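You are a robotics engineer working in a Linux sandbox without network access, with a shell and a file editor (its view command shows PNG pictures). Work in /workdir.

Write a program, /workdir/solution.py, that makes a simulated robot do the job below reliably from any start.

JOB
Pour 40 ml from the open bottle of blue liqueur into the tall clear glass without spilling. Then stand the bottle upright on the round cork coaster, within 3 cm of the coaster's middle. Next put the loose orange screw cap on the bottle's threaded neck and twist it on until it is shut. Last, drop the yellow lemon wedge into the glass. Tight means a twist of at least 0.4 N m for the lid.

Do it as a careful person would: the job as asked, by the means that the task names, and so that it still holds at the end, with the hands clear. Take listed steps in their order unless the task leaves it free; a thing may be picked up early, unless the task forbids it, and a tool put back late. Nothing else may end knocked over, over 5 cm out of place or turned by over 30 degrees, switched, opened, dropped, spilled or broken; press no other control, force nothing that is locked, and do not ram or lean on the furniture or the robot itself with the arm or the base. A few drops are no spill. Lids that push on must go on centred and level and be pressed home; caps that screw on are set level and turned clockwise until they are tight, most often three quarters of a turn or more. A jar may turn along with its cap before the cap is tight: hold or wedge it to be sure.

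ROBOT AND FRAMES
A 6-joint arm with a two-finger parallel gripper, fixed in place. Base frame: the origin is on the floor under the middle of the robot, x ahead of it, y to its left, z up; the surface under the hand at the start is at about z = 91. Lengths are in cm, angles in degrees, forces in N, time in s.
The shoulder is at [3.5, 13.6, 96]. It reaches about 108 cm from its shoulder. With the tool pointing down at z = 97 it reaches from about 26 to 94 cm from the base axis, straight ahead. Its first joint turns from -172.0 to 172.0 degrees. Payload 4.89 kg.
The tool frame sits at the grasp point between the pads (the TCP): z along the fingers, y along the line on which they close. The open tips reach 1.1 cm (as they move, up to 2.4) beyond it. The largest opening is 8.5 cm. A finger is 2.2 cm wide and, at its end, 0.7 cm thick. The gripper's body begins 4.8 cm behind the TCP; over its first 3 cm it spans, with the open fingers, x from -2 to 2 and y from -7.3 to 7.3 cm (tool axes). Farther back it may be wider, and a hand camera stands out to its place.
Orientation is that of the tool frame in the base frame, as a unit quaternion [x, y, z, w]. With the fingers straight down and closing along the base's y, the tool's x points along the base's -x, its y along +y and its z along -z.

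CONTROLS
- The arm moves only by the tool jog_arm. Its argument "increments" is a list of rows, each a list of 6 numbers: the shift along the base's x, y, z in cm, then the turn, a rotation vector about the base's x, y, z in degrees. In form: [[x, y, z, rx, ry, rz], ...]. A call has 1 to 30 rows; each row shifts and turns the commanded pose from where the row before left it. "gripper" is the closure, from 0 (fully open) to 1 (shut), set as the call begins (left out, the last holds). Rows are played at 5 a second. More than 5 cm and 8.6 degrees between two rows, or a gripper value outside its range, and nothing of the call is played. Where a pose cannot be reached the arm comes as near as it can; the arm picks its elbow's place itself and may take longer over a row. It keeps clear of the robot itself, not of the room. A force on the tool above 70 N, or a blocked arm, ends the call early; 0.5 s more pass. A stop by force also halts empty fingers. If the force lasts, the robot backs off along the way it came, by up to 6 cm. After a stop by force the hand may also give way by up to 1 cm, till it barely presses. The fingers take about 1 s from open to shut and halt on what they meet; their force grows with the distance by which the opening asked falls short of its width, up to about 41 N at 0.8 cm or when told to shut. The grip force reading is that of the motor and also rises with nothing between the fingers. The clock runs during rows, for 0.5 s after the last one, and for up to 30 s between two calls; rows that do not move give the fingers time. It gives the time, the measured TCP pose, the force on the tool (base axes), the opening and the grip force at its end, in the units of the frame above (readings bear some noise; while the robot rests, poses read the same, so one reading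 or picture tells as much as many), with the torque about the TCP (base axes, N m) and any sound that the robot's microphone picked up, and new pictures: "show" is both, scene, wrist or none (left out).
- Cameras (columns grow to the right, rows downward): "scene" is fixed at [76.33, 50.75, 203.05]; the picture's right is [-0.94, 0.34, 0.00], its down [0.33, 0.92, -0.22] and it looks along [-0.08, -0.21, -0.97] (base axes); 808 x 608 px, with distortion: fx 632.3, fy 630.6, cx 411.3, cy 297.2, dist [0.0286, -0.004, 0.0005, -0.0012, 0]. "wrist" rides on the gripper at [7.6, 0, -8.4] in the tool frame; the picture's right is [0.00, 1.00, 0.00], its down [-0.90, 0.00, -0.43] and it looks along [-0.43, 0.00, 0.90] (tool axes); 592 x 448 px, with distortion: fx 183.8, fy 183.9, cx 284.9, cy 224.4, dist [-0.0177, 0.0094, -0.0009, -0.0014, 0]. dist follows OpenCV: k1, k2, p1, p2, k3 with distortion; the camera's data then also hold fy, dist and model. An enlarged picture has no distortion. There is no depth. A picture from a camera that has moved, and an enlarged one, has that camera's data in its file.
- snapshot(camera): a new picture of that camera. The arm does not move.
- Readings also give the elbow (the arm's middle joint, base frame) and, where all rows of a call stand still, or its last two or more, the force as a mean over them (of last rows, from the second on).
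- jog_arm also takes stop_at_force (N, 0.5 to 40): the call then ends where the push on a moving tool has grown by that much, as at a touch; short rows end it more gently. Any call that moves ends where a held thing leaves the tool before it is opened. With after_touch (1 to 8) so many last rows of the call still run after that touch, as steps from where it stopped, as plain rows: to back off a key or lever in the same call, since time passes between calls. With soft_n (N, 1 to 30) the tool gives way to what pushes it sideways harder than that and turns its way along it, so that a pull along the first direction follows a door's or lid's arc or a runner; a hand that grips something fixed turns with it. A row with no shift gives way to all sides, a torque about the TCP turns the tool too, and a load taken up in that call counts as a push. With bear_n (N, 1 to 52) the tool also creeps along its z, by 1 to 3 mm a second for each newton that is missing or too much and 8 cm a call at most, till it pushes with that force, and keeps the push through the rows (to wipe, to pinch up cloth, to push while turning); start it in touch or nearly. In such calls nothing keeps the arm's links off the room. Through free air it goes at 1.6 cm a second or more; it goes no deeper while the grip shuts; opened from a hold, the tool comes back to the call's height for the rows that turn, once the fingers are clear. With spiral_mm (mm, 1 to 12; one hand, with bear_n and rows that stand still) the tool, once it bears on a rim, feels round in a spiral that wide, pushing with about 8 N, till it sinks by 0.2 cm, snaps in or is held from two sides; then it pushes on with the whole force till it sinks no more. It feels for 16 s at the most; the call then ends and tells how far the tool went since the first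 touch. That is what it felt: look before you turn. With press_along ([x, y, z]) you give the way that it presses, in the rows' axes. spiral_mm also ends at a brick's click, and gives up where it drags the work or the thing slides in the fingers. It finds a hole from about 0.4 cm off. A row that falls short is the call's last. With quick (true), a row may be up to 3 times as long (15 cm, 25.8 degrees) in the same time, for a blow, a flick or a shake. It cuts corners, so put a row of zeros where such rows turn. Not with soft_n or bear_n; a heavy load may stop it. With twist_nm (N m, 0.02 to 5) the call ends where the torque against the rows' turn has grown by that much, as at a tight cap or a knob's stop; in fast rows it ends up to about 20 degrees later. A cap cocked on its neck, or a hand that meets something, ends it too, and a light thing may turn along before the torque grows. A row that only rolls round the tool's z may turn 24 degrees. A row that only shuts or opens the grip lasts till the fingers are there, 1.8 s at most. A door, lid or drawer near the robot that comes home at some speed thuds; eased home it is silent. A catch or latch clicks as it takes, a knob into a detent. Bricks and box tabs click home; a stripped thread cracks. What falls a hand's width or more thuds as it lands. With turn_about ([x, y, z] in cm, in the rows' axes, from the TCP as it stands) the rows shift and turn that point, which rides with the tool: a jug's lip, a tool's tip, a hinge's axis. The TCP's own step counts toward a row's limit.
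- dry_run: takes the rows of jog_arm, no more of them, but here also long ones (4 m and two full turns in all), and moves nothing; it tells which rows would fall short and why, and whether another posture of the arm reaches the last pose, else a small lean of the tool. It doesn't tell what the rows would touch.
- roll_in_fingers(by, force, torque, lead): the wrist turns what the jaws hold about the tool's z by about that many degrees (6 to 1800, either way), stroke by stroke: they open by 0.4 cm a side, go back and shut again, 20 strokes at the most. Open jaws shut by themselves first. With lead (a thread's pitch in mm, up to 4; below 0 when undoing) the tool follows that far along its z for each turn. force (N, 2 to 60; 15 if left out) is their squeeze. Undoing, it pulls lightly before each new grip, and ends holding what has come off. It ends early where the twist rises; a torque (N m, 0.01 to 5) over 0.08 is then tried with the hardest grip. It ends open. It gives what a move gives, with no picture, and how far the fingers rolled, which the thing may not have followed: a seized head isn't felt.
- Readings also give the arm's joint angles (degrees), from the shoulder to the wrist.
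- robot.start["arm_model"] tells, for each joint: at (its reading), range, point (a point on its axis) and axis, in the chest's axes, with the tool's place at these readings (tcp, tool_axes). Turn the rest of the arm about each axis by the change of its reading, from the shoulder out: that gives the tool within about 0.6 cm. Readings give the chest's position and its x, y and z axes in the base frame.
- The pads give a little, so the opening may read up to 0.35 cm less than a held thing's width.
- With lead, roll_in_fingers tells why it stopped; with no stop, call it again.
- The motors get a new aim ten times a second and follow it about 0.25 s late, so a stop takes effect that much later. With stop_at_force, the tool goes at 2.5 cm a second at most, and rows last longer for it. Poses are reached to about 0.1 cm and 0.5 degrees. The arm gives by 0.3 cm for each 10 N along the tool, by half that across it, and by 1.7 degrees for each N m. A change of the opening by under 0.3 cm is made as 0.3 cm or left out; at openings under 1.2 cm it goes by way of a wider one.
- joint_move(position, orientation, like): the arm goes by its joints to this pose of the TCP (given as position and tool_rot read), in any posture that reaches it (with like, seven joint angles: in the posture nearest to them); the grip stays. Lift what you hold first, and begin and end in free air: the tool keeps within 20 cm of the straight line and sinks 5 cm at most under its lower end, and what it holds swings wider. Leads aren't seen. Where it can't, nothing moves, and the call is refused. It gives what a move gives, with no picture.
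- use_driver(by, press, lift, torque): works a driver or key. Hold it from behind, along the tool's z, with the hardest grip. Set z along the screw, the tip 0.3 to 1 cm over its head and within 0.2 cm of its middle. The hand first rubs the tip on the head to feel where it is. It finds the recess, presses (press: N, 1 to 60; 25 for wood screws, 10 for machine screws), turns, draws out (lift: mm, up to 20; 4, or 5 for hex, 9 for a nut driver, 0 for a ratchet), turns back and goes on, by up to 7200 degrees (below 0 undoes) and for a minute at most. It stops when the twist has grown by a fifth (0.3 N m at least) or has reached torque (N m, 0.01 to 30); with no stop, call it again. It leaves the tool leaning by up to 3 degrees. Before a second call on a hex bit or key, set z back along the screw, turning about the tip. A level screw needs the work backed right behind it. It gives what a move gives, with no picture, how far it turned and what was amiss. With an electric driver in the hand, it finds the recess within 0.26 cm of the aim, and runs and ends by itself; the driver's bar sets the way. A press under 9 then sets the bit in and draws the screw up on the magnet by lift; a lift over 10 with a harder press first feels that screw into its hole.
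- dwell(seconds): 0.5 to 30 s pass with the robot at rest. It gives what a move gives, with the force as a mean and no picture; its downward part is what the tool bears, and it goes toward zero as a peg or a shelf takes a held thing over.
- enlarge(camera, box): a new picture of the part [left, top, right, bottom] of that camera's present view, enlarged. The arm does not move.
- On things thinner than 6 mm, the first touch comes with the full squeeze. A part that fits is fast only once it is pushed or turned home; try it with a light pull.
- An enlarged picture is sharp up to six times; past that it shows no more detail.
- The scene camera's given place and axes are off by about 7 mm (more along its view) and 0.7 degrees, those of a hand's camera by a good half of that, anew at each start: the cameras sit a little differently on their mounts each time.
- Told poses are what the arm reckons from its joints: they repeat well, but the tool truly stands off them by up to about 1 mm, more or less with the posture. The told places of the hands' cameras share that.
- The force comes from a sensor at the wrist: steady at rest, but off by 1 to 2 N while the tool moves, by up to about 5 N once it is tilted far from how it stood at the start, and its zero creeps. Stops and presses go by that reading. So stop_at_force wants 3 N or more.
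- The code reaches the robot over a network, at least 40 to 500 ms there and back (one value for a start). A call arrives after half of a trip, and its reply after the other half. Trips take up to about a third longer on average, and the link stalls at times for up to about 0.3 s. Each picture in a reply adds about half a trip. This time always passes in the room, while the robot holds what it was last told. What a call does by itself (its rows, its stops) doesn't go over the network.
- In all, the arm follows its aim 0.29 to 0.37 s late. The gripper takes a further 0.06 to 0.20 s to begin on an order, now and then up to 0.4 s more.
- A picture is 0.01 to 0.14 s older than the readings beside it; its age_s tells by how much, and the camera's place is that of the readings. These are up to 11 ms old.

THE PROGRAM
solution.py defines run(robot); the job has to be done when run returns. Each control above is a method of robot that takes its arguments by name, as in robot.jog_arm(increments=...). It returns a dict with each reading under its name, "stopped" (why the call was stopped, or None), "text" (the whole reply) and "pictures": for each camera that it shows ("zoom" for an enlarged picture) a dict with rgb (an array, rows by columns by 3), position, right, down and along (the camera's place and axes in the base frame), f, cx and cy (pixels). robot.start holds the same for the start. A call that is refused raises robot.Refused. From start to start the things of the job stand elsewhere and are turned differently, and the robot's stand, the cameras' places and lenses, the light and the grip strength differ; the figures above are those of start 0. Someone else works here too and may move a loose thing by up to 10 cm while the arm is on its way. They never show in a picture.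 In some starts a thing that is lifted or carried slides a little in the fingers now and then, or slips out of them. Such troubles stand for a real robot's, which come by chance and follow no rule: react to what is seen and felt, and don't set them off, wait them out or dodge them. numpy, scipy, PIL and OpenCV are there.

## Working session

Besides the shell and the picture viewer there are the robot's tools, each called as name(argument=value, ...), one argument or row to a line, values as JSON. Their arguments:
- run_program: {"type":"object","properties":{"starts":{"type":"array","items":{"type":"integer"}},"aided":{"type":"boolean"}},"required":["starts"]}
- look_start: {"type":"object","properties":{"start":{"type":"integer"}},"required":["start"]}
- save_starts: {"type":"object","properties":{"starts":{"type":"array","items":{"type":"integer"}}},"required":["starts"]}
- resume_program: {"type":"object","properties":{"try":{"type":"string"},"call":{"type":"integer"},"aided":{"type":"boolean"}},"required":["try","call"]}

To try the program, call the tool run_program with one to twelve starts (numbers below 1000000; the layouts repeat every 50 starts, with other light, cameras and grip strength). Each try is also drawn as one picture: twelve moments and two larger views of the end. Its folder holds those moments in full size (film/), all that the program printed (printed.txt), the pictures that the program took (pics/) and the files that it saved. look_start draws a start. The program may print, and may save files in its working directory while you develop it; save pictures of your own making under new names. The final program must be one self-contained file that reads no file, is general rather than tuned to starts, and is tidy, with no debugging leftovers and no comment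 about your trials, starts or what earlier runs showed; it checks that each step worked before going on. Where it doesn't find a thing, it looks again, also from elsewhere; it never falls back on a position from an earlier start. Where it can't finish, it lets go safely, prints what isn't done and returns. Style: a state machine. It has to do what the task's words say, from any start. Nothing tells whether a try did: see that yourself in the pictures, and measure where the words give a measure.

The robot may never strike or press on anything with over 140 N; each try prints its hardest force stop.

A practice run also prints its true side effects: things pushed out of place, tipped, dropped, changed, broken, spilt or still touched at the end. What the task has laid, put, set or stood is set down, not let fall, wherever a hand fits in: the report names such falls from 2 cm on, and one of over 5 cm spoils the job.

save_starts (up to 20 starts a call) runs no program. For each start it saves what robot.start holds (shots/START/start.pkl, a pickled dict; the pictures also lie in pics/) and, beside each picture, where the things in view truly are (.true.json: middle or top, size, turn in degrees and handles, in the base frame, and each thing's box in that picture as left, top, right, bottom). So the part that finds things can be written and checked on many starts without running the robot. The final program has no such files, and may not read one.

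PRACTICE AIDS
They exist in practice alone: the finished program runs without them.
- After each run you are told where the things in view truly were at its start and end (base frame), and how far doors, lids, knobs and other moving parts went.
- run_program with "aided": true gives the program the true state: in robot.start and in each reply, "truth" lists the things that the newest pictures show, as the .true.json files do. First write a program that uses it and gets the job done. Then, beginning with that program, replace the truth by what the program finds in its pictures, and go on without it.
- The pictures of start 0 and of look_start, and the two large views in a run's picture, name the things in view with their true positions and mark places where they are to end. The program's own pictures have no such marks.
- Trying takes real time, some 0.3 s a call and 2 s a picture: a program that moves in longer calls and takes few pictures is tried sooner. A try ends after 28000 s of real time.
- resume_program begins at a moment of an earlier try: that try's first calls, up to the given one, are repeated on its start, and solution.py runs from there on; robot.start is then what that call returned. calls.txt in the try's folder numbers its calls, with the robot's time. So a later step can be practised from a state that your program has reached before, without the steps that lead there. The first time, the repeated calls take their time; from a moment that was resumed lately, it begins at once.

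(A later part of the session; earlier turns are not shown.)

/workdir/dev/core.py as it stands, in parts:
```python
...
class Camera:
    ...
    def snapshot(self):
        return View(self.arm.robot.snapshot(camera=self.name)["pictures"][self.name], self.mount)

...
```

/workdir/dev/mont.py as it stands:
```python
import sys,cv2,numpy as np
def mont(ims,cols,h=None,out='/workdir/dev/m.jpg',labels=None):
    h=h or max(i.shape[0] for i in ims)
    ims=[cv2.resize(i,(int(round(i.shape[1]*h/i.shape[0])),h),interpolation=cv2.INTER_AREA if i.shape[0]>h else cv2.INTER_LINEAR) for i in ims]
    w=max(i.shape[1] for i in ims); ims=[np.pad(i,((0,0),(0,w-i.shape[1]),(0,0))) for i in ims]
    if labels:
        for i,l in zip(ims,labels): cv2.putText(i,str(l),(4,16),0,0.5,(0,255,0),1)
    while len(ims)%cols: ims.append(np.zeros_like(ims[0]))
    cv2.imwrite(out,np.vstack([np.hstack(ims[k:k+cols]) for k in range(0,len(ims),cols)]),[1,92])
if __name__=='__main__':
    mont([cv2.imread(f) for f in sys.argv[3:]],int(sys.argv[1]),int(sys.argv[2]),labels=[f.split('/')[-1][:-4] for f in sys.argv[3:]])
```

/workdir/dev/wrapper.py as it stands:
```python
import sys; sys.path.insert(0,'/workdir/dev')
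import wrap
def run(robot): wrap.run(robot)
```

View /workdir/dev/m.jpg

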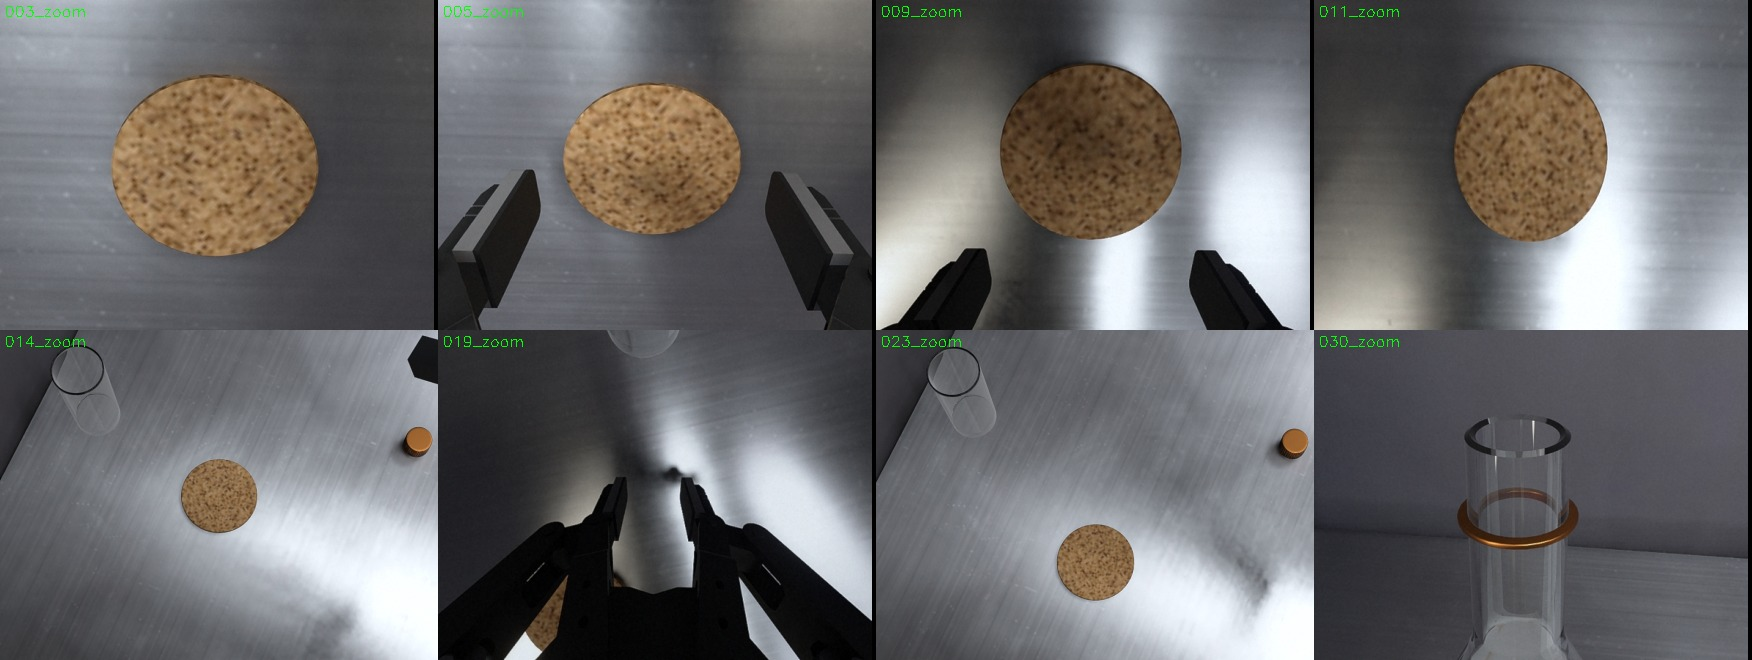

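run_program(
  starts=[235,236,237,238,239,240,241,242,243,244,245,246],
)

```text
start 235: the program ran to its end; ended at 320 s after 126 calls; force stops 0; side effects: none; picture: runs/069_start235/film.png
truly, at the start (base frame, cm): blue curacao bottle middle [74.8, 20.2, 105.9], turned -60.0 degrees; tall glass middle [93.2, 32.5, 98.5], turned -24.0 degrees; coaster middle [60.7, 33.9, 91.3], turned 122.0 degrees; lemon wedge middle [69.2, -0.5, 91.9], turned 161.0 degrees
truly, at the end (base frame, cm): blue curacao bottle middle [61.0, 34.0, 106.5], turned -66.0 degrees; tall glass middle [93.2, 32.5, 98.5], turned -24.0 degrees; coaster middle [60.7, 33.9, 91.3], turned 119.0 degrees; lemon wedge middle [92.9, 31.4, 93.4], turned 111.0 degrees; lime wedge middle [98.1, -5.0, 91.9], turned -135.0 degrees
truly, parts that move: top bar sink unit drawer slides from 0 (shut) to 475 (open) mm: 0 at the start, 0 to 0 on the way, 0 at the end; second bar sink unit drawer slides from 0 (shut) to 475 (open) mm: 0 at the start, 0 to 0 on the way, 0 at the end
The glass holds 41.7 ml.
The cap is tight at 0.48 N m.
All done.

start 236: the program ran to its end; ended at 187 s after 113 calls; force stops 0; side effects: spare blue tipped; spare blue is still touched; picture: runs/069_start236/film.png
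truly, at the start (base frame, cm): blue curacao bottle middle [54.8, 50.4, 105.9], turned -109.0 degrees; tall glass middle [55.0, 26.0, 98.5], turned 154.0 degrees; coaster middle [44.1, 41.2, 91.3], turned 17.0 degrees; lemon wedge middle [88.3, 14.3, 91.9], turned -56.0 degrees
truly, at the end (base frame, cm): blue curacao bottle middle [34.5, 34.7, 109.5], turned -153.0 degrees; tall glass middle [55.0, 26.0, 98.5], turned 154.0 degrees; coaster middle [44.1, 41.2, 91.3], turned 17.0 degrees; lemon wedge middle [88.3, 14.3, 91.9], turned -56.0 degrees; lid middle [60.8, 11.3, 92.2], turned -135.0 degrees
truly, parts that move: top bar sink unit drawer slides from 0 (shut) to 475 (open) mm: 0 at the start, 0 to 0 on the way, 0 at the end; second bar sink unit drawer slides from 0 (shut) to 475 (open) mm: 0 at the start, 0 to 0 on the way, 0 at the end
The glass holds 38.3 ml.
dose: the arm was held up
recover: the arm was held up
recover: the arm was held up
recover: the arm was held up
recover: the arm was held up
recover: the arm was held up
recover: the arm was held up
recover: the arm was held up
recover: the arm was held up
recover: the arm was held up
recover: the arm was held up
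recover: the arm was held up
recover: the arm was held up
recover: the arm was held up
recover: the arm was held up
recover: the arm was held up
recover: the arm was held up
give_up: the arm was held up
let_go: the arm was held up
Not done: stand the bottle on the coaster; put the cap on; twist the cap tight; drop the lemon wedge into the glass

start 237: the program ran to its end; ended at 325 s after 143 calls; force stops 0; side effects: none; picture: runs/069_start237/film.png
truly, at the start (base frame, cm): blue curacao bottle middle [61.4, 25.1, 105.9], turned 105.0 degrees; tall glass middle [73.7, 16.0, 98.5], turned 117.0 degrees; coaster middle [44.2, 35.9, 91.3], turned -171.0 degrees; lemon wedge middle [85.3, -17.1, 91.9], turned -177.0 degrees
truly, at the end (base frame, cm): blue curacao bottle middle [44.1, 35.5, 106.5], turned 82.0 degrees; tall glass middle [73.7, 16.0, 98.5], turned 117.0 degrees; coaster middle [44.2, 35.8, 91.3], turned -174.0 degrees; lemon wedge middle [73.2, 15.4, 93.2], turned -134.0 degrees; lime wedge middle [81.6, -3.4, 91.9], turned -135.0 degrees
truly, parts that move: top bar sink unit drawer slides from 0 (shut) to 475 (open) mm: 0 at the start, 0 to 0 on the way, 0 at the end; second bar sink unit drawer slides from 0 (shut) to 475 (open) mm: 0 at the start, 0 to 0 on the way, 0 at the end
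The glass holds 42.0 ml.
The cap is tight at 0.55 N m.
All done.

start 238: the program ran to its end; ended at 247 s after 118 calls; force stops 0; side effects: none; picture: runs/069_start238/film.png
truly, at the start (base frame, cm): blue curacao bottle middle [52.7, 56.1, 105.9], turned -172.0 degrees; tall glass middle [84.1, 30.2, 98.5], turned -105.0 degrees; coaster middle [51.8, 33.9, 91.3], turned 25.0 degrees; lemon wedge middle [83.4, -9.0, 91.9], turned 57.0 degrees
truly, at the end (base frame, cm): blue curacao bottle middle [51.9, 33.6, 106.5], turned 119.0 degrees; tall glass middle [84.1, 30.2, 98.5], turned -105.0 degrees; coaster middle [51.8, 33.9, 91.3], turned 22.0 degrees; lime wedge middle [96.6, 11.6, 91.9], turned -135.0 degrees
truly, parts that move: top bar sink unit drawer slides from 0 (shut) to 475 (open) mm: 0 at the start, 0 to 0 on the way, 0 at the end; second bar sink unit drawer slides from 0 (shut) to 475 (open) mm: 0 at the start, 0 to 0 on the way, 0 at the end
The glass holds 38.5 ml.
The cap is tight at 0.62 N m.
All done.

start 239: the program ran to its end; ended at 271 s after 111 calls; force stops 0; side effects: none; picture: runs/069_start239/film.png
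truly, at the start (base frame, cm): blue curacao bottle middle [47.2, 64.1, 105.9], turned -13.0 degrees; tall glass middle [74.2, 55.8, 98.5], turned 123.0 degrees; coaster middle [55.4, 45.1, 91.3], turned -177.0 degrees; lemon wedge middle [59.6, 30.5, 91.9], turned -75.0 degrees
truly, at the end (base frame, cm): blue curacao bottle middle [55.5, 44.9, 106.5], turned -55.0 degrees; tall glass middle [74.2, 55.8, 98.5], turned 123.0 degrees; coaster middle [55.4, 45.1, 91.3], turned 180.0 degrees; lemon wedge middle [74.3, 54.8, 93.4], turned 118.0 degrees; lid middle [55.5, 44.9, 120.5], turned 98.0 degrees; lime wedge middle [78.6, 21.5, 91.9], turned -135.0 degrees
truly, parts that move: top bar sink unit drawer slides from 0 (shut) to 475 (open) mm: 0 at the start, 0 to 0 on the way, 0 at the end; second bar sink unit drawer slides from 0 (shut) to 475 (open) mm: 0 at the start, 0 to 0 on the way, 0 at the end
The glass holds 38.1 ml.
The cap is tight at 0.53 N m.
All done.

start 240: the program ran to its end; ended at 289 s after 138 calls; force stops 0; side effects: none; picture: runs/069_start240/film.png
truly, at the start (base frame, cm): blue curacao bottle middle [49.4, 40.8, 105.9], turned 51.0 degrees; tall glass middle [87.2, 40.3, 98.5], turned 84.0 degrees; coaster middle [59.6, 33.2, 91.3], turned -23.0 degrees; lemon wedge middle [78.1, 20.1, 91.9], turned -53.0 degrees
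truly, at the end (base frame, cm): blue curacao bottle middle [59.0, 33.3, 106.5], turned 11.0 degrees; tall glass middle [87.2, 40.3, 98.5], turned 84.0 degrees; coaster middle [59.6, 33.2, 91.3], turned -27.0 degrees; lid middle [59.0, 33.3, 120.5], turned -1.0 degrees; lime wedge middle [91.6, 13.6, 91.9], turned -135.0 degrees
truly, parts that move: top bar sink unit drawer slides from 0 (shut) to 475 (open) mm: 0 at the start, 0 to 0 on the way, 0 at the end; second bar sink unit drawer slides from 0 (shut) to 475 (open) mm: 0 at the start, 0 to 0 on the way, 0 at the end
The glass holds 40.5 ml.
The cap is tight at 0.54 N m.
All done.

start 241: the program ran to its end; ended at 276 s after 124 calls; force stops 0; side effects: none; picture: runs/069_start241/film.png
truly, at the start (base frame, cm): blue curacao bottle middle [63.6, 30.7, 105.9], turned -119.0 degrees; tall glass middle [80.3, 19.4, 98.5], turned -150.0 degrees; coaster middle [38.6, 21.1, 91.3], turned 58.0 degrees; lemon wedge middle [90.5, 4.1, 91.9], turned -16.0 degrees
truly, at the end (base frame, cm): blue curacao bottle middle [38.8, 21.2, 106.5], turned -53.0 degrees; tall glass middle [80.3, 19.4, 98.5], turned -150.0 degrees; coaster middle [38.6, 21.1, 91.3], turned 55.0 degrees; lemon wedge middle [79.8, 19.4, 93.1], turned -12.0 degrees; lid middle [38.8, 21.2, 120.5], turned 88.0 degrees; lime wedge middle [83.5, 2.5, 91.9], turned -135.0 degrees
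truly, parts that move: top bar sink unit drawer slides from 0 (shut) to 475 (open) mm: 0 at the start, 0 to 0 on the way, 0 at the end; second bar sink unit drawer slides from 0 (shut) to 475 (open) mm: 0 at the start, 0 to 0 on the way, 0 at the end
The glass holds 40.2 ml.
The cap is tight at 0.56 N m.
All done.

start 242: the program ran to its end; ended at 276 s after 124 calls; force stops 0; side effects: none; picture: runs/069_start242/film.png
truly, at the start (base frame, cm): blue curacao bottle middle [73.0, 43.3, 105.9], turned 118.0 degrees; tall glass middle [93.2, 19.3, 98.5], turned -169.0 degrees; coaster middle [53.5, 13.0, 91.3], turned 134.0 degrees; lemon wedge middle [90.1, -8.8, 91.9], turned -22.0 degrees
truly, at the end (base frame, cm): blue curacao bottle middle [53.1, 12.9, 106.5], turned 37.0 degrees; tall glass middle [93.2, 19.3, 98.5], turned -169.0 degrees; lemon wedge middle [92.8, 18.3, 93.3], turned 95.0 degrees; lid middle [53.0, 12.9, 120.5], turned -78.0 degrees
truly, parts that move: top bar sink unit drawer slides from 0 (shut) to 475 (open) mm: 0 at the start, 0 to 0 on the way, 0 at the end; second bar sink unit drawer slides from 0 (shut) to 475 (open) mm: 0 at the start, 0 to 0 on the way, 0 at the end
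The glass holds 39.9 ml.
The cap is tight at 0.61 N m.
All done.

start 243: the program ran to its end; ended at 331 s after 157 calls; force stops 0; side effects: none; picture: runs/069_start243/film.png
truly, at the start (base frame, cm): blue curacao bottle middle [61.7, 71.9, 105.9], turned -24.0 degrees; tall glass middle [91.4, 39.9, 98.5], turned 96.0 degrees; coaster middle [56.2, 43.2, 91.3], turned -87.0 degrees; lemon wedge middle [76.5, -5.3, 91.9], turned 43.0 degrees
truly, at the end (base frame, cm): blue curacao bottle middle [55.1, 43.0, 106.5], turned -84.0 degrees; tall glass middle [91.3, 39.9, 98.5], turned 96.0 degrees; coaster middle [56.1, 43.1, 91.3], turned -92.0 degrees; lemon wedge middle [90.4, 39.6, 93.3], turned -162.0 degrees; lid middle [55.1, 43.0, 120.5], turned 27.0 degrees
truly, parts that move: top bar sink unit drawer slides from 0 (shut) to 475 (open) mm: 0 at the start, 0 to 0 on the way, 0 at the end; second bar sink unit drawer slides from 0 (shut) to 475 (open) mm: 0 at the start, 0 to 0 on the way, 0 at the end
The glass holds 39.7 ml.
The cap is tight at 0.49 N m.
All done.

start 244: the program ran to its end; ended at 305 s after 136 calls; force stops 0; side effects: none; picture: runs/069_start244/film.png
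truly, at the start (base frame, cm): blue curacao bottle middle [66.0, 61.9, 105.9], turned -120.0 degrees; tall glass middle [78.3, 38.1, 98.5], turned 41.0 degrees; coaster middle [51.3, 22.7, 91.3], turned 136.0 degrees; lemon wedge middle [71.8, 2.6, 91.9], turned 143.0 degrees
truly, at the end (base frame, cm): blue curacao bottle middle [51.2, 22.4, 106.5], turned 160.0 degrees; tall glass middle [78.3, 38.1, 98.5], turned 41.0 degrees; coaster middle [51.3, 22.7, 91.3], turned 133.0 degrees; lemon wedge middle [78.5, 37.2, 93.3], turned 98.0 degrees; lid middle [51.1, 22.3, 120.5], turned 3.0 degrees; lime wedge middle [91.3, 13.3, 91.9], turned -135.0 degrees
truly, parts that move: top bar sink unit drawer slides from 0 (shut) to 475 (open) mm: 0 at the start, 0 to 0 on the way, 0 at the end; second bar sink unit drawer slides from 0 (shut) to 475 (open) mm: 0 at the start, 0 to 0 on the way, 0 at the end
The glass holds 38.1 ml.
The cap is tight at 0.53 N m.
All done.

start 245: the program ran to its end; ended at 263 s after 125 calls; force stops 0; side effects: none; picture: runs/069_start245/film.png
truly, at the start (base frame, cm): blue curacao bottle middle [75.7, 40.9, 105.9], turned 13.0 degrees; tall glass middle [88.8, 45.8, 98.5], turned 60.0 degrees; coaster middle [36.6, 23.1, 91.3], turned -36.0 degrees; lemon wedge middle [58.4, 23.8, 91.9], turned 1.0 degrees
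truly, at the end (base frame, cm): blue curacao bottle middle [36.4, 23.2, 106.5], turned 71.0 degrees; tall glass middle [88.8, 45.8, 98.5], turned 60.0 degrees; coaster middle [36.6, 23.2, 91.3], turned -39.0 degrees; lemon wedge middle [87.7, 46.2, 93.4], turned 128.0 degrees; lid middle [36.4, 23.2, 120.5], turned 59.0 degrees
truly, parts that move: top bar sink unit drawer slides from 0 (shut) to 475 (open) mm: 0 at the start, 0 to 0 on the way, 0 at the end; second bar sink unit drawer slides from 0 (shut) to 475 (open) mm: 0 at the start, 0 to 0 on the way, 0 at the end
The glass holds 39.3 ml.
The cap is tight at 0.54 N m.
All done.

start 246: the program ran to its end; ended at 406 s after 251 calls; force stops 0; side effects: lemon wedge on the floor; picture: runs/069_start246/film.png
truly, at the start (base frame, cm): blue curacao bottle middle [33.8, 41.6, 105.9], turned 58.0 degrees; tall glass middle [89.9, 9.0, 98.5], turned 86.0 degrees; coaster middle [67.0, 25.3, 91.3], turned -57.0 degrees; lemon wedge middle [68.3, -4.0, 91.9], turned -7.0 degrees
truly, at the end (base frame, cm): blue curacao bottle middle [67.0, 25.4, 106.5], turned -75.0 degrees; tall glass middle [89.9, 9.0, 98.5], turned 86.0 degrees; coaster middle [66.9, 25.3, 91.3], turned -60.0 degrees; lid middle [67.0, 25.4, 120.5], turned 61.0 degrees
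truly, parts that move: top bar sink unit drawer slides from 0 (shut) to 475 (open) mm: 0 at the start, 0 to 0 on the way, 0 at the end; second bar sink unit drawer slides from 0 (shut) to 475 (open) mm: 0 at the start, 0 to 0 on the way, 0 at the end
The glass holds 39.0 ml.
The cap is tight at 0.50 N m.
drop_lemon: the arm was held up
recover: the lemon is nowhere to be seen
seek: the lemon is nowhere to be seen
seek: the lemon is nowhere to be seen
seek: the lemon is nowhere to be seen
Not done: drop the lemon wedge into the glass
```

View /workdir/runs/069_start236/film.png

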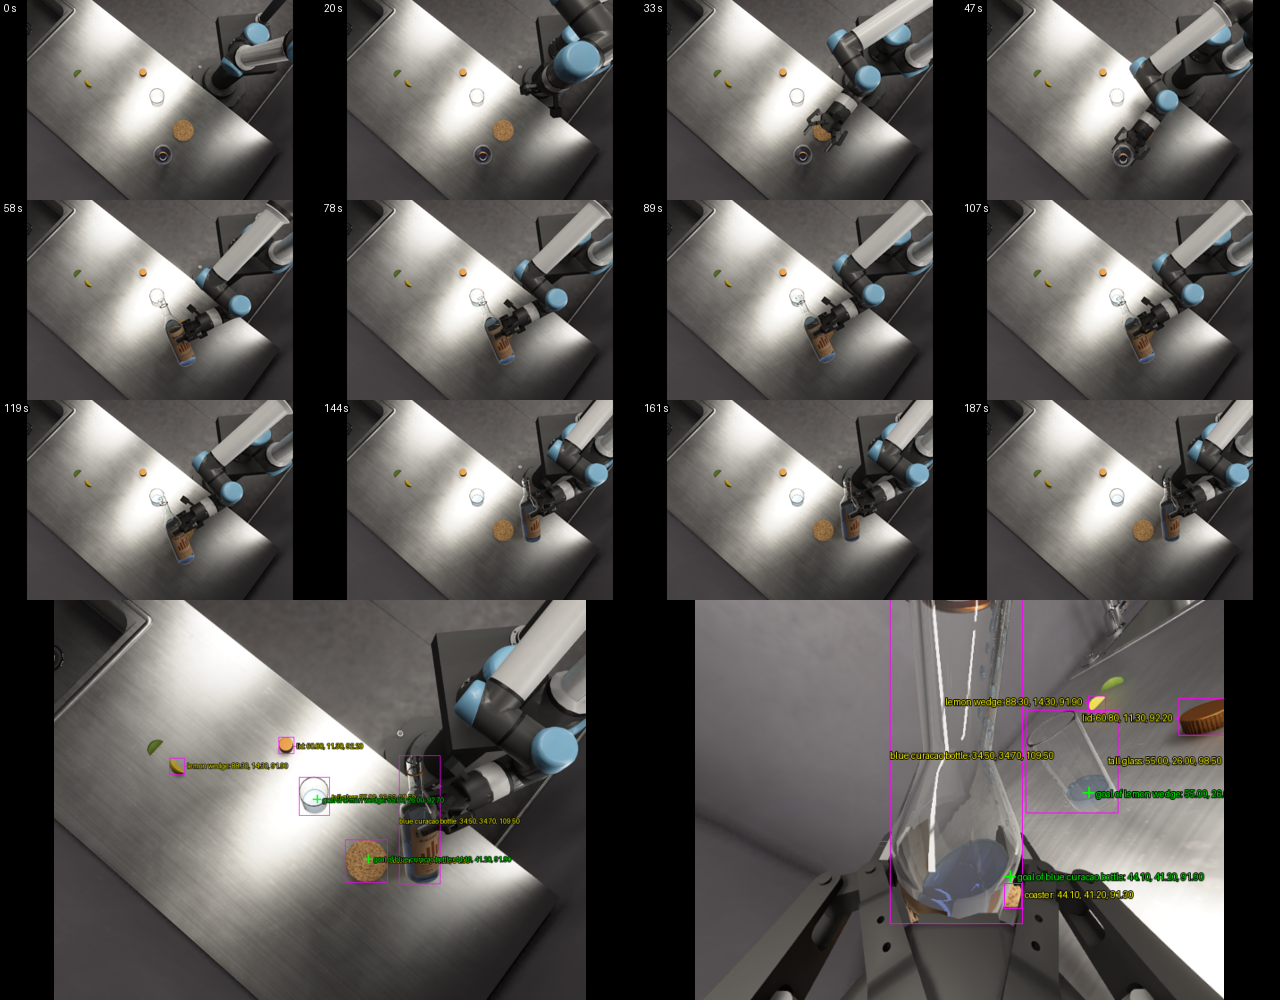

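View /workdir/runs/069_start246/film.png

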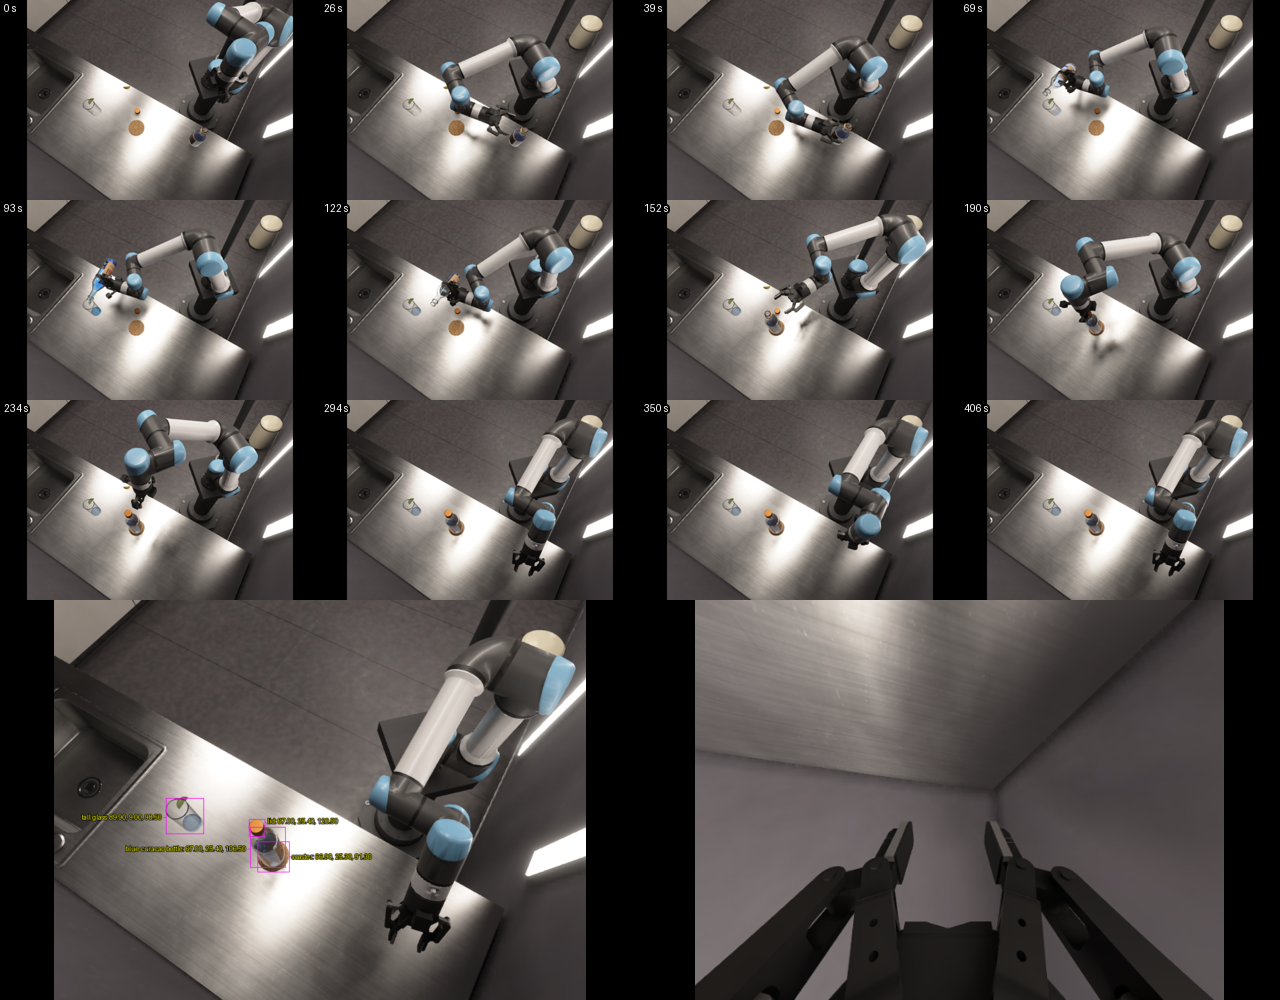

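```bash
cd /workdir; sed -n 55,85p runs/069_start236/calls.txt | tr '\n' ';'; echo; ls runs/069_start236/pics | grep png | tail -8; sed -n 105,150p runs/069_start246/calls.txt | tr '\n' ';'; ls runs/069_start246/pics | grep png | sed -n 25,60p | tr '\n' ' '
```

```text
55 103.8 s jog_arm;56 104.0 s enlarge;57 106.8 s jog_arm;58 107.0 s enlarge;59 109.5 s jog_arm;60 113.3 s jog_arm;61 116.0 s jog_arm;62 116.2 s enlarge;63 119.2 s jog_arm;64 119.4 s enlarge;65 121.2 s jog_arm;66 121.3 s enlarge;67 123.9 s jog_arm;68 126.1 s jog_arm;69 128.7 s jog_arm;70 128.9 s enlarge;71 131.9 s jog_arm;72 132.1 s enlarge;73 134.7 s jog_arm;74 138.4 s jog_arm;75 141.1 s jog_arm;76 141.2 s enlarge;77 143.9 s jog_arm;78 145.1 s dwell;79 146.4 s jog_arm;80 147.6 s dwell;81 148.8 s jog_arm;82 150.0 s dwell;83 151.2 s jog_arm;84 152.4 s dwell;85 153.6 s jog_arm;
069_zoom.png
072_zoom.png
077_zoom.png
079_zoom.png
082_zoom.png
087_zoom.png
089_zoom.png
094_zoom.png
105 207.2 s jog_arm;106 213.5 s jog_arm;107 213.6 s enlarge;108 215.5 s jog_arm;109 217.0 s jog_arm;110 218.9 s jog_arm;111 221.6 s jog_arm;112 222.6 s dwell;113 225.9 s jog_arm;114 228.4 s jog_arm;115 230.1 s jog_arm;116 232.0 s jog_arm;117 232.0 s enlarge;118 234.1 s jog_arm;119 234.2 s snapshot;120 236.9 s jog_arm;121 242.3 s jog_arm;122 242.4 s enlarge;123 243.9 s jog_arm;124 247.3 s jog_arm;125 249.1 s jog_arm;126 251.6 s jog_arm;127 253.8 s jog_arm;128 254.9 s dwell;129 256.9 s jog_arm;130 259.8 s jog_arm;131 259.9 s enlarge;132 260.0 s enlarge;133 261.9 s jog_arm;134 262.0 s enlarge;135 262.1 s enlarge;136 262.2 s enlarge;137 262.3 s enlarge;138 262.4 s enlarge;139 262.5 s enlarge;140 262.6 s enlarge;141 264.9 s jog_arm;142 265.0 s enlarge;143 267.3 s jog_arm;144 267.3 s enlarge;145 270.0 s jog_arm;146 270.1 s enlarge;147 273.8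 s jog_arm;148 273.9 s enlarge;149 276.5 s jog_arm;150 276.6 s enlarge;078_zoom.png 080_zoom.png 086_zoom.png 088_zoom.png 093_zoom.png 097_zoom.png 103_zoom.png 104_scene.png 110_zoom.png 115_zoom.png 120_zoom.png 121_zoom.png 133_zoom.png 144_zoom.png 146_scene.png 149_zoom.png 159_zoom.png 160_zoom.png 163_zoom.png 164_zoom.png 165_zoom.png 166_zoom.png 167_zoom.png 168_zoom.png 169_zoom.png 171_zoom.png 173_zoom.png 175_zoom.png 177_zoom.png 180_zoom.png 182_zoom.png 184_zoom.png 186_zoom.png 189_zoom.png 191_scene.png 192_zoom.png 
```

```bash
cd /workdir/dev; cp wrapper.py ../solution.py; cat l.sh q.sh; python mont.py 3 400 ../runs/069_start246/pics/149_zoom.png ../runs/069_start246/pics/159_zoom.png ../runs/069_start246/pics/160_zoom.png
```

```text
# compact log of a run (default: newest)
d=${1:+/workdir/runs/$(echo $1 | sed 's/_/_start/')}; d=${d:-$(ls -d /workdir/runs/* | tail -1)}
sed 's/jog_a/j/; s/STOP stopped in row \([0-9]*\):[^|]*/STOP\1 /; s/turn_about.*press_along[^}]*//; s/stop_at_force/saf/; s/ {camera:\(.\)[a-z]*}/ \1/' $d/log.txt | cut -c1-${W:-200}
# very short log: only what needs attention
for d in $(ls -d /workdir/runs/${1}_*); do echo "== ${d##*/}: $(grep '^STATE' $d/log.txt | awk '{print $2}' | grep -v line_up | uniq -c | awk '{printf "%s%s ",$2,($1>1?"x"$1:"")}' | sed 's/survey calibrate //; s/take_bottle aim dose/pour/; s/stand_bottle take_cap set_cap tighten_cap/CAP/; s/take_lemon drop_lemon/LEMON/')"
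echo "   ml: $(grep DOSE $d/log.txt | awk '{printf "%s ",$5}') $(grep twists $d/log.txt | sed 's/.*twists//; s/ 0\.0[0-9]*//g; s/-0\.0[0-9]*//g; s/  */ /g; s/\(\.[0-9][0-9]\)[0-9]*/\1/g' | tr '\n' ' ') $(grep '> yellow' $d/log.txt | cut -c6-17 | tr '\n' ' ')"
grep -E "TROUBLE|MOVED|> moved|SLID|> search|REFUSED|Error|None|hardest.*STOP|force on the tool passe" $d/log.txt | grep -v "search coaster\|SLID lemon \[ *-1[0-9]" | sed 's/^ *> //; s/  */ /g' | cut -c1-130 | head -${N:-12}; done
```

View /workdir/dev/m.jpg

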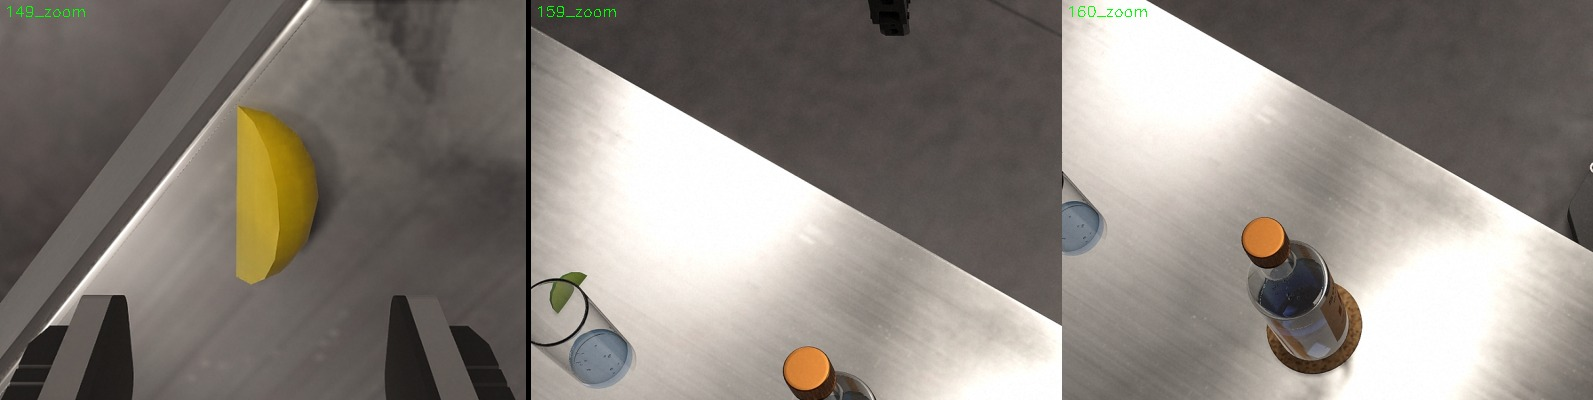

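resume_program(
  try="runs/069_start236",
  call=0,
  aided=true,
)

```text
refused: call: 1 to 113 in that try
```

run_program(
  starts=[236,246],
  aided=true,
)

```text
start 236: the program ran to its end; ended at 302 s after 138 calls; force stops 0; side effects: none; picture: runs/070_start236/film.png
truly, at the start (base frame, cm): blue curacao bottle middle [54.8, 50.4, 105.9], turned -109.0 degrees; tall glass middle [55.0, 26.0, 98.5], turned 154.0 degrees; coaster middle [44.1, 41.2, 91.3], turned 17.0 degrees; lemon wedge middle [88.3, 14.3, 91.9], turned -56.0 degrees
truly, at the end (base frame, cm): blue curacao bottle middle [43.7, 41.3, 106.5], turned -166.0 degrees; tall glass middle [55.0, 26.0, 98.5], turned 154.0 degrees; coaster middle [44.1, 41.2, 91.3], turned 14.0 degrees; lemon wedge middle [55.1, 25.2, 93.2], turned -89.0 degrees; lid middle [43.7, 41.3, 120.5], turned 104.0 degrees
truly, parts that move: top bar sink unit drawer slides from 0 (shut) to 475 (open) mm: 0 at the start, 0 to 0 on the way, 0 at the end; second bar sink unit drawer slides from 0 (shut) to 475 (open) mm: 0 at the start, 0 to 0 on the way, 0 at the end
The glass holds 38.7 ml.
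The cap is tight at 0.53 N m.
All done.

start 246: the program ran to its end; ended at 255 s after 126 calls; force stops 0; side effects: none; picture: runs/070_start246/film.png
truly, at the start (base frame, cm): blue curacao bottle middle [33.8, 41.6, 105.9], turned 58.0 degrees; tall glass middle [89.9, 9.0, 98.5], turned 86.0 degrees; coaster middle [67.0, 25.3, 91.3], turned -57.0 degrees; lemon wedge middle [68.3, -4.0, 91.9], turned -7.0 degrees
truly, at the end (base frame, cm): blue curacao bottle middle [66.7, 25.0, 106.5], turned -90.0 degrees; tall glass middle [89.9, 9.0, 98.5], turned 86.0 degrees; coaster middle [67.0, 25.3, 91.3], turned -61.0 degrees; lid middle [66.7, 25.0, 120.5], turned 43.0 degrees; lime wedge middle [93.2, -0.2, 91.9], turned -135.0 degrees
truly, parts that move: top bar sink unit drawer slides from 0 (shut) to 475 (open) mm: 0 at the start, 0 to 0 on the way, 0 at the end; second bar sink unit drawer slides from 0 (shut) to 475 (open) mm: 0 at the start, 0 to 0 on the way, 0 at the end
The glass holds 38.9 ml.
The cap is tight at 0.50 N m.
All done.
```

```bash
cd /workdir/dev; cp v3.py ../solution.py; n=$(ls ../runs | tail -1 | cut -c1-3); echo $n; W=260 sh l.sh ${n}_236 | grep -A14 -m1 -B8 "TROUBLE"; echo; W=220 sh l.sh ${n}_246 | grep -A26 -m1 "STATE take_lemon"
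```

```text
070

STATE take_lemon call 111
  #112 snaps s 
  #113 j3 {gripper:0.47} t227.2 p[57.28,23.31,131.02] F[-1.25,-0.35,-0.38] T[0.07,-0.19,0.0] g4.51 
  #114 j20 t232.1 p[68.16,-4.56,99.54] F[-0.3,-0.2,0.1] T[0.02,-0.06,-0.01] g4.51 
  #115 enlar w 
   > lemon [68.17 -4.25] 173.70498643655196 [68.3, -4.0, 91.9] -7.0 lean 0.0
  #116 j4 t233.7 p[68.07,-4.28,99.6] F[-0.2,-0.7,-0.3] T[0.1,-0.04,0.0] g4.51 
  #117 j10 {saf:8} t237.1 p[68.17,-4.25,93.47] F[-0.6,-1.0,-0.3] T[0.13,-0.08,0.0] g4.51 
  #118 j3 {gripper:0.84} t239.0 p[68.17,-4.25,93.47] F[-0.75,-0.82,-0.27] T[0.07,-0.12,0.01] g1.78  |lemon 68.3,-4.3,91.9 y-7 t0
  #119 j9 t241.5 p[68.18,-4.26,99.48] F[-0.5,-0.3,-0.3] T[0.04,-0.07,-0.02] g1.78  |lemon 68.3,-4.3,97.9 y-7 t0
   > HELD lemon [-0.13 -0.02  1.58] tilt 0 call 119
STATE drop_lemon call 119
  #120 j20 t246.7 p[88.91,7.9,114.2] F[2.5,2.0,-0.5] T[-0.02,0.11,-0.01] g1.71  |lemon 90.3,8.8,113.7 y35 t70
  #121 j7 t248.7 p[88.89,7.88,109.08] F[3.5,1.7,0.1] T[-0.07,0.24,0.11] g1.68  |lemon 90.4,8.8,108.6 y35 t70
  #122 enlar s 
   > glass [90.1   8.83] [89.9, 9.0, 98.5]
  #123 j3 {gripper:0.51} t250.8 p[88.89,7.88,109.07] F[3.68,1.73,0.21] T[-0.07,0.26,0.11] g4.2 heard: thud  |lemon 89.3,9.2,93.1 y147 t118
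   > SLID lemon [14.61  0.81  6.55] tilt 118 call 123
  #124 j5 t252.4 p[88.93,7.89,114.16] F[3.3,2.2,-0.2] T[-0.05,0.18,0.01] g4.2 
  #125 j7 t254.7 p[88.91,7.86,130.96] F[3.8,1.9,-0.4] T[-0.01,0.18,0.07] g4.2 
  #126 enlar s 
   > yellow 0.08355385
```

```bash
cd /workdir; cat > solution.py <<'EOF'
def run(robot):
    s=robot.start
    print(s['text'][:1500])
    print([ (t['name'],t['centre'],t['yaw'],t['tilt']) for t in s.get('truth') or []])
    r=robot.snapshot(camera='wrist'); r=robot.snapshot(camera='scene')
    print([ (t['name'],t['centre'],t['yaw'],t['tilt']) for t in r.get('truth') or []])
EOF
```

```text
(no output)
```

resume_program(
  try="runs/069_start236",
  call=77,
  aided=true,
)

```text
start 236: the program crashed; ended at 144 s after 0 calls; force stops 0; side effects: spare blue tipped; spare blue is still touched; picture: runs/071_start236/film.png
truly, at the start (base frame, cm): blue curacao bottle middle [54.8, 50.4, 105.9], turned -109.0 degrees; tall glass middle [55.0, 26.0, 98.5], turned 154.0 degrees; coaster middle [44.1, 41.2, 91.3], turned 17.0 degrees; lemon wedge middle [88.3, 14.3, 91.9], turned -56.0 degrees
truly, at the end (base frame, cm): blue curacao bottle middle [34.4, 34.7, 108.9], turned -154.0 degrees; tall glass middle [55.0, 26.0, 98.5], turned 154.0 degrees; coaster middle [44.1, 41.2, 91.3], turned 17.0 degrees; lemon wedge middle [88.3, 14.3, 91.9], turned -56.0 degrees; lid middle [60.8, 11.3, 92.2], turned -135.0 degrees
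truly, parts that move: top bar sink unit drawer slides from 0 (shut) to 475 (open) mm: 0 at the start, 0 to 0 on the way, 0 at the end; second bar sink unit drawer slides from 0 (shut) to 475 (open) mm: 0 at the start, 0 to 0 on the way, 0 at the end
time: 143.9
position: [35.11, 34.12, 109.7]
tool_rot: [0.69, -0.162, 0.585, -0.394]
ft_force: [1.3, 2.9, -9.8]
wrist_torque: [-0.43, -0.2, -0.26]
finger_gap: 7.08
grasp_force: 33.5
joint angles: [45.2, -17.4, 0.0, 132.7, 24.9, -114.4, 47.3]
elbow: [-3.5, -8.51, 136.51]
out of reach, approached as far as the arm can: row 7 (row 7: the arm would meet the robot's body; short by 0.9 cm and 6.0 degrees)
joints allow a turn about the tool's z of: [120.0, -220.0]
chest position: [0.01, -0.01, 96.0]
chest axes: [[1.0, 0.0, -0.0001], [0.0, 1.0, -0.0001], [0.0001, 0.0001, 1.0]]
Traceback (most recent call last):
  File "solution.py", line 4, in run
    print([ (t['name'],t['centre'],t['yaw'],t['tilt']) for t in s.get('truth') or []])
                                   ~^^^^^^^
KeyError: 'yaw'
```

resume_program(
  try="runs/069_start246",
  call=126,
  aided=true,
)

```text
start 246: the program ran to its end; ended at 252 s after 2 calls; force stops 0; side effects: lemon wedge is still touched; picture: runs/072_start246/film.png
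truly, at the start (base frame, cm): blue curacao bottle middle [33.8, 41.6, 105.9], turned 58.0 degrees; tall glass middle [89.9, 9.0, 98.5], turned 86.0 degrees; coaster middle [67.0, 25.3, 91.3], turned -57.0 degrees; lemon wedge middle [68.3, -4.0, 91.9], turned -7.0 degrees
truly, at the end (base frame, cm): blue curacao bottle middle [67.0, 25.4, 106.5], turned -75.0 degrees; tall glass middle [89.9, 9.0, 98.5], turned 86.0 degrees; coaster middle [66.9, 25.3, 91.3], turned -60.0 degrees; lemon wedge middle [68.3, -4.2, 97.9], turned -7.0 degrees; lime wedge middle [93.2, -0.2, 91.9], turned -135.0 degrees; lid middle [67.0, 25.4, 120.5], turned 61.0 degrees
truly, parts that move: top bar sink unit drawer slides from 0 (shut) to 475 (open) mm: 0 at the start, 0 to 0 on the way, 0 at the end; second bar sink unit drawer slides from 0 (shut) to 475 (open) mm: 0 at the start, 0 to 0 on the way, 0 at the end
time: 251.6
position: [68.14, -4.21, 99.49]
tool_rot: [0.059, 0.998, 0.003, -0.002]
ft_force: [-1.1, -1.2, -0.5]
wrist_torque: [0.16, -0.15, -0.01]
finger_gap: 1.75
grasp_force: 12.1
joint angles: [-16.4, 18.9, 0.0, 89.6, 108.2, 89.7, -9.6]
elbow: [19.41, -3.21, 136.18]
joints allow a turn about the tool's z of: [180.0, -160.0]
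chest position: [0.01, -0.0, 96.0]
chest axes: [[1.0, 0.0, 0.0], [0.0, 1.0, 0.0], [0.0, 0.0, 1.0]]
[('blue curacao bottle', [67.0, 25.4, 106.5], -75.0, 0), ('tall glass', [89.9, 9.0, 98.5], 86.0, 0), ('coaster', [66.9, 25.3, 91.3], -60.0, 0), ('lemon wedge', [68.3, -4.2, 97.9], -7.0, 0), ('lime wedge', [93.2, -0.2, 91.9], -135.0, 0), ('lid', [67.0, 25.4, 120.5], 61.0, 0)]
[('blue curacao bottle', [67.0, 25.4, 106.5], -75.0, 0), ('tall glass', [89.9, 9.0, 98.5], 86.0, 0), ('coaster', [66.9, 25.3, 91.3], -60.0, 0), ('lemon wedge', [68.3, -4.2, 97.9], -7.0, 0), ('lime wedge', [93.2, -0.2, 91.9], -135.0, 0), ('lid', [67.0, 25.4, 120.5], 61.0, 0)]
```

resume_program(
  try="runs/069_start246",
  call=127,
  aided=true,
)

```text
start 246: the program ran to its end; ended at 257 s after 2 calls; force stops 0; side effects: lemon wedge is still touched; picture: runs/073_start246/film.png
truly, at the start (base frame, cm): blue curacao bottle middle [33.8, 41.6, 105.9], turned 58.0 degrees; tall glass middle [89.9, 9.0, 98.5], turned 86.0 degrees; coaster middle [67.0, 25.3, 91.3], turned -57.0 degrees; lemon wedge middle [68.3, -4.0, 91.9], turned -7.0 degrees
truly, at the end (base frame, cm): blue curacao bottle middle [67.0, 25.4, 106.5], turned -75.0 degrees; tall glass middle [89.9, 9.0, 98.5], turned 86.0 degrees; coaster middle [66.9, 25.3, 91.3], turned -60.0 degrees; lemon wedge middle [73.6, 2.7, 106.4], turned -76.0 degrees; lime wedge middle [93.2, -0.2, 91.9], turned -135.0 degrees; lid middle [67.0, 25.4, 120.5], turned 61.0 degrees
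time: 256.9
position: [72.74, 2.53, 107.78]
tool_rot: [0.597, 0.754, 0.222, 0.158]
ft_force: [0.7, -0.6, 0.0]
wrist_torque: [0.07, 0.09, 0.05]
finger_gap: 1.75
grasp_force: 12.1
joint angles: [-15.3, 10.1, 0.0, 101.0, 138.8, 74.0, 65.4]
elbow: [13.41, -1.31, 137.78]
joints allow a turn about the tool's z of: [110.0, -240.0]
chest position: [0.01, -0.0, 96.0]
chest axes: [[1.0, 0.0, 0.0], [0.0, 1.0, 0.0], [0.0, 0.0, 1.0]]
[('blue curacao bottle', [67.0, 25.4, 106.5], -75.0, 0), ('tall glass', [89.9, 9.0, 98.5], 86.0, 0), ('coaster', [66.9, 25.3, 91.3], -60.0, 0), ('lemon wedge', [73.6, 2.7, 106.4], -76.0, 31), ('lime wedge', [93.2, -0.2, 91.9], -135.0, 0), ('lid', [67.0, 25.4, 120.5], 61.0, 0)]
[('blue curacao bottle', [67.0, 25.4, 106.5], -75.0, 0), ('tall glass', [89.9, 9.0, 98.5], 86.0, 0), ('coaster', [66.9, 25.3, 91.3], -60.0, 0), ('lemon wedge', [73.6, 2.7, 106.4], -76.0, 31), ('lime wedge', [93.2, -0.2, 91.9], -135.0, 0), ('lid', [67.0, 25.4, 120.5], 61.0, 0)]
```

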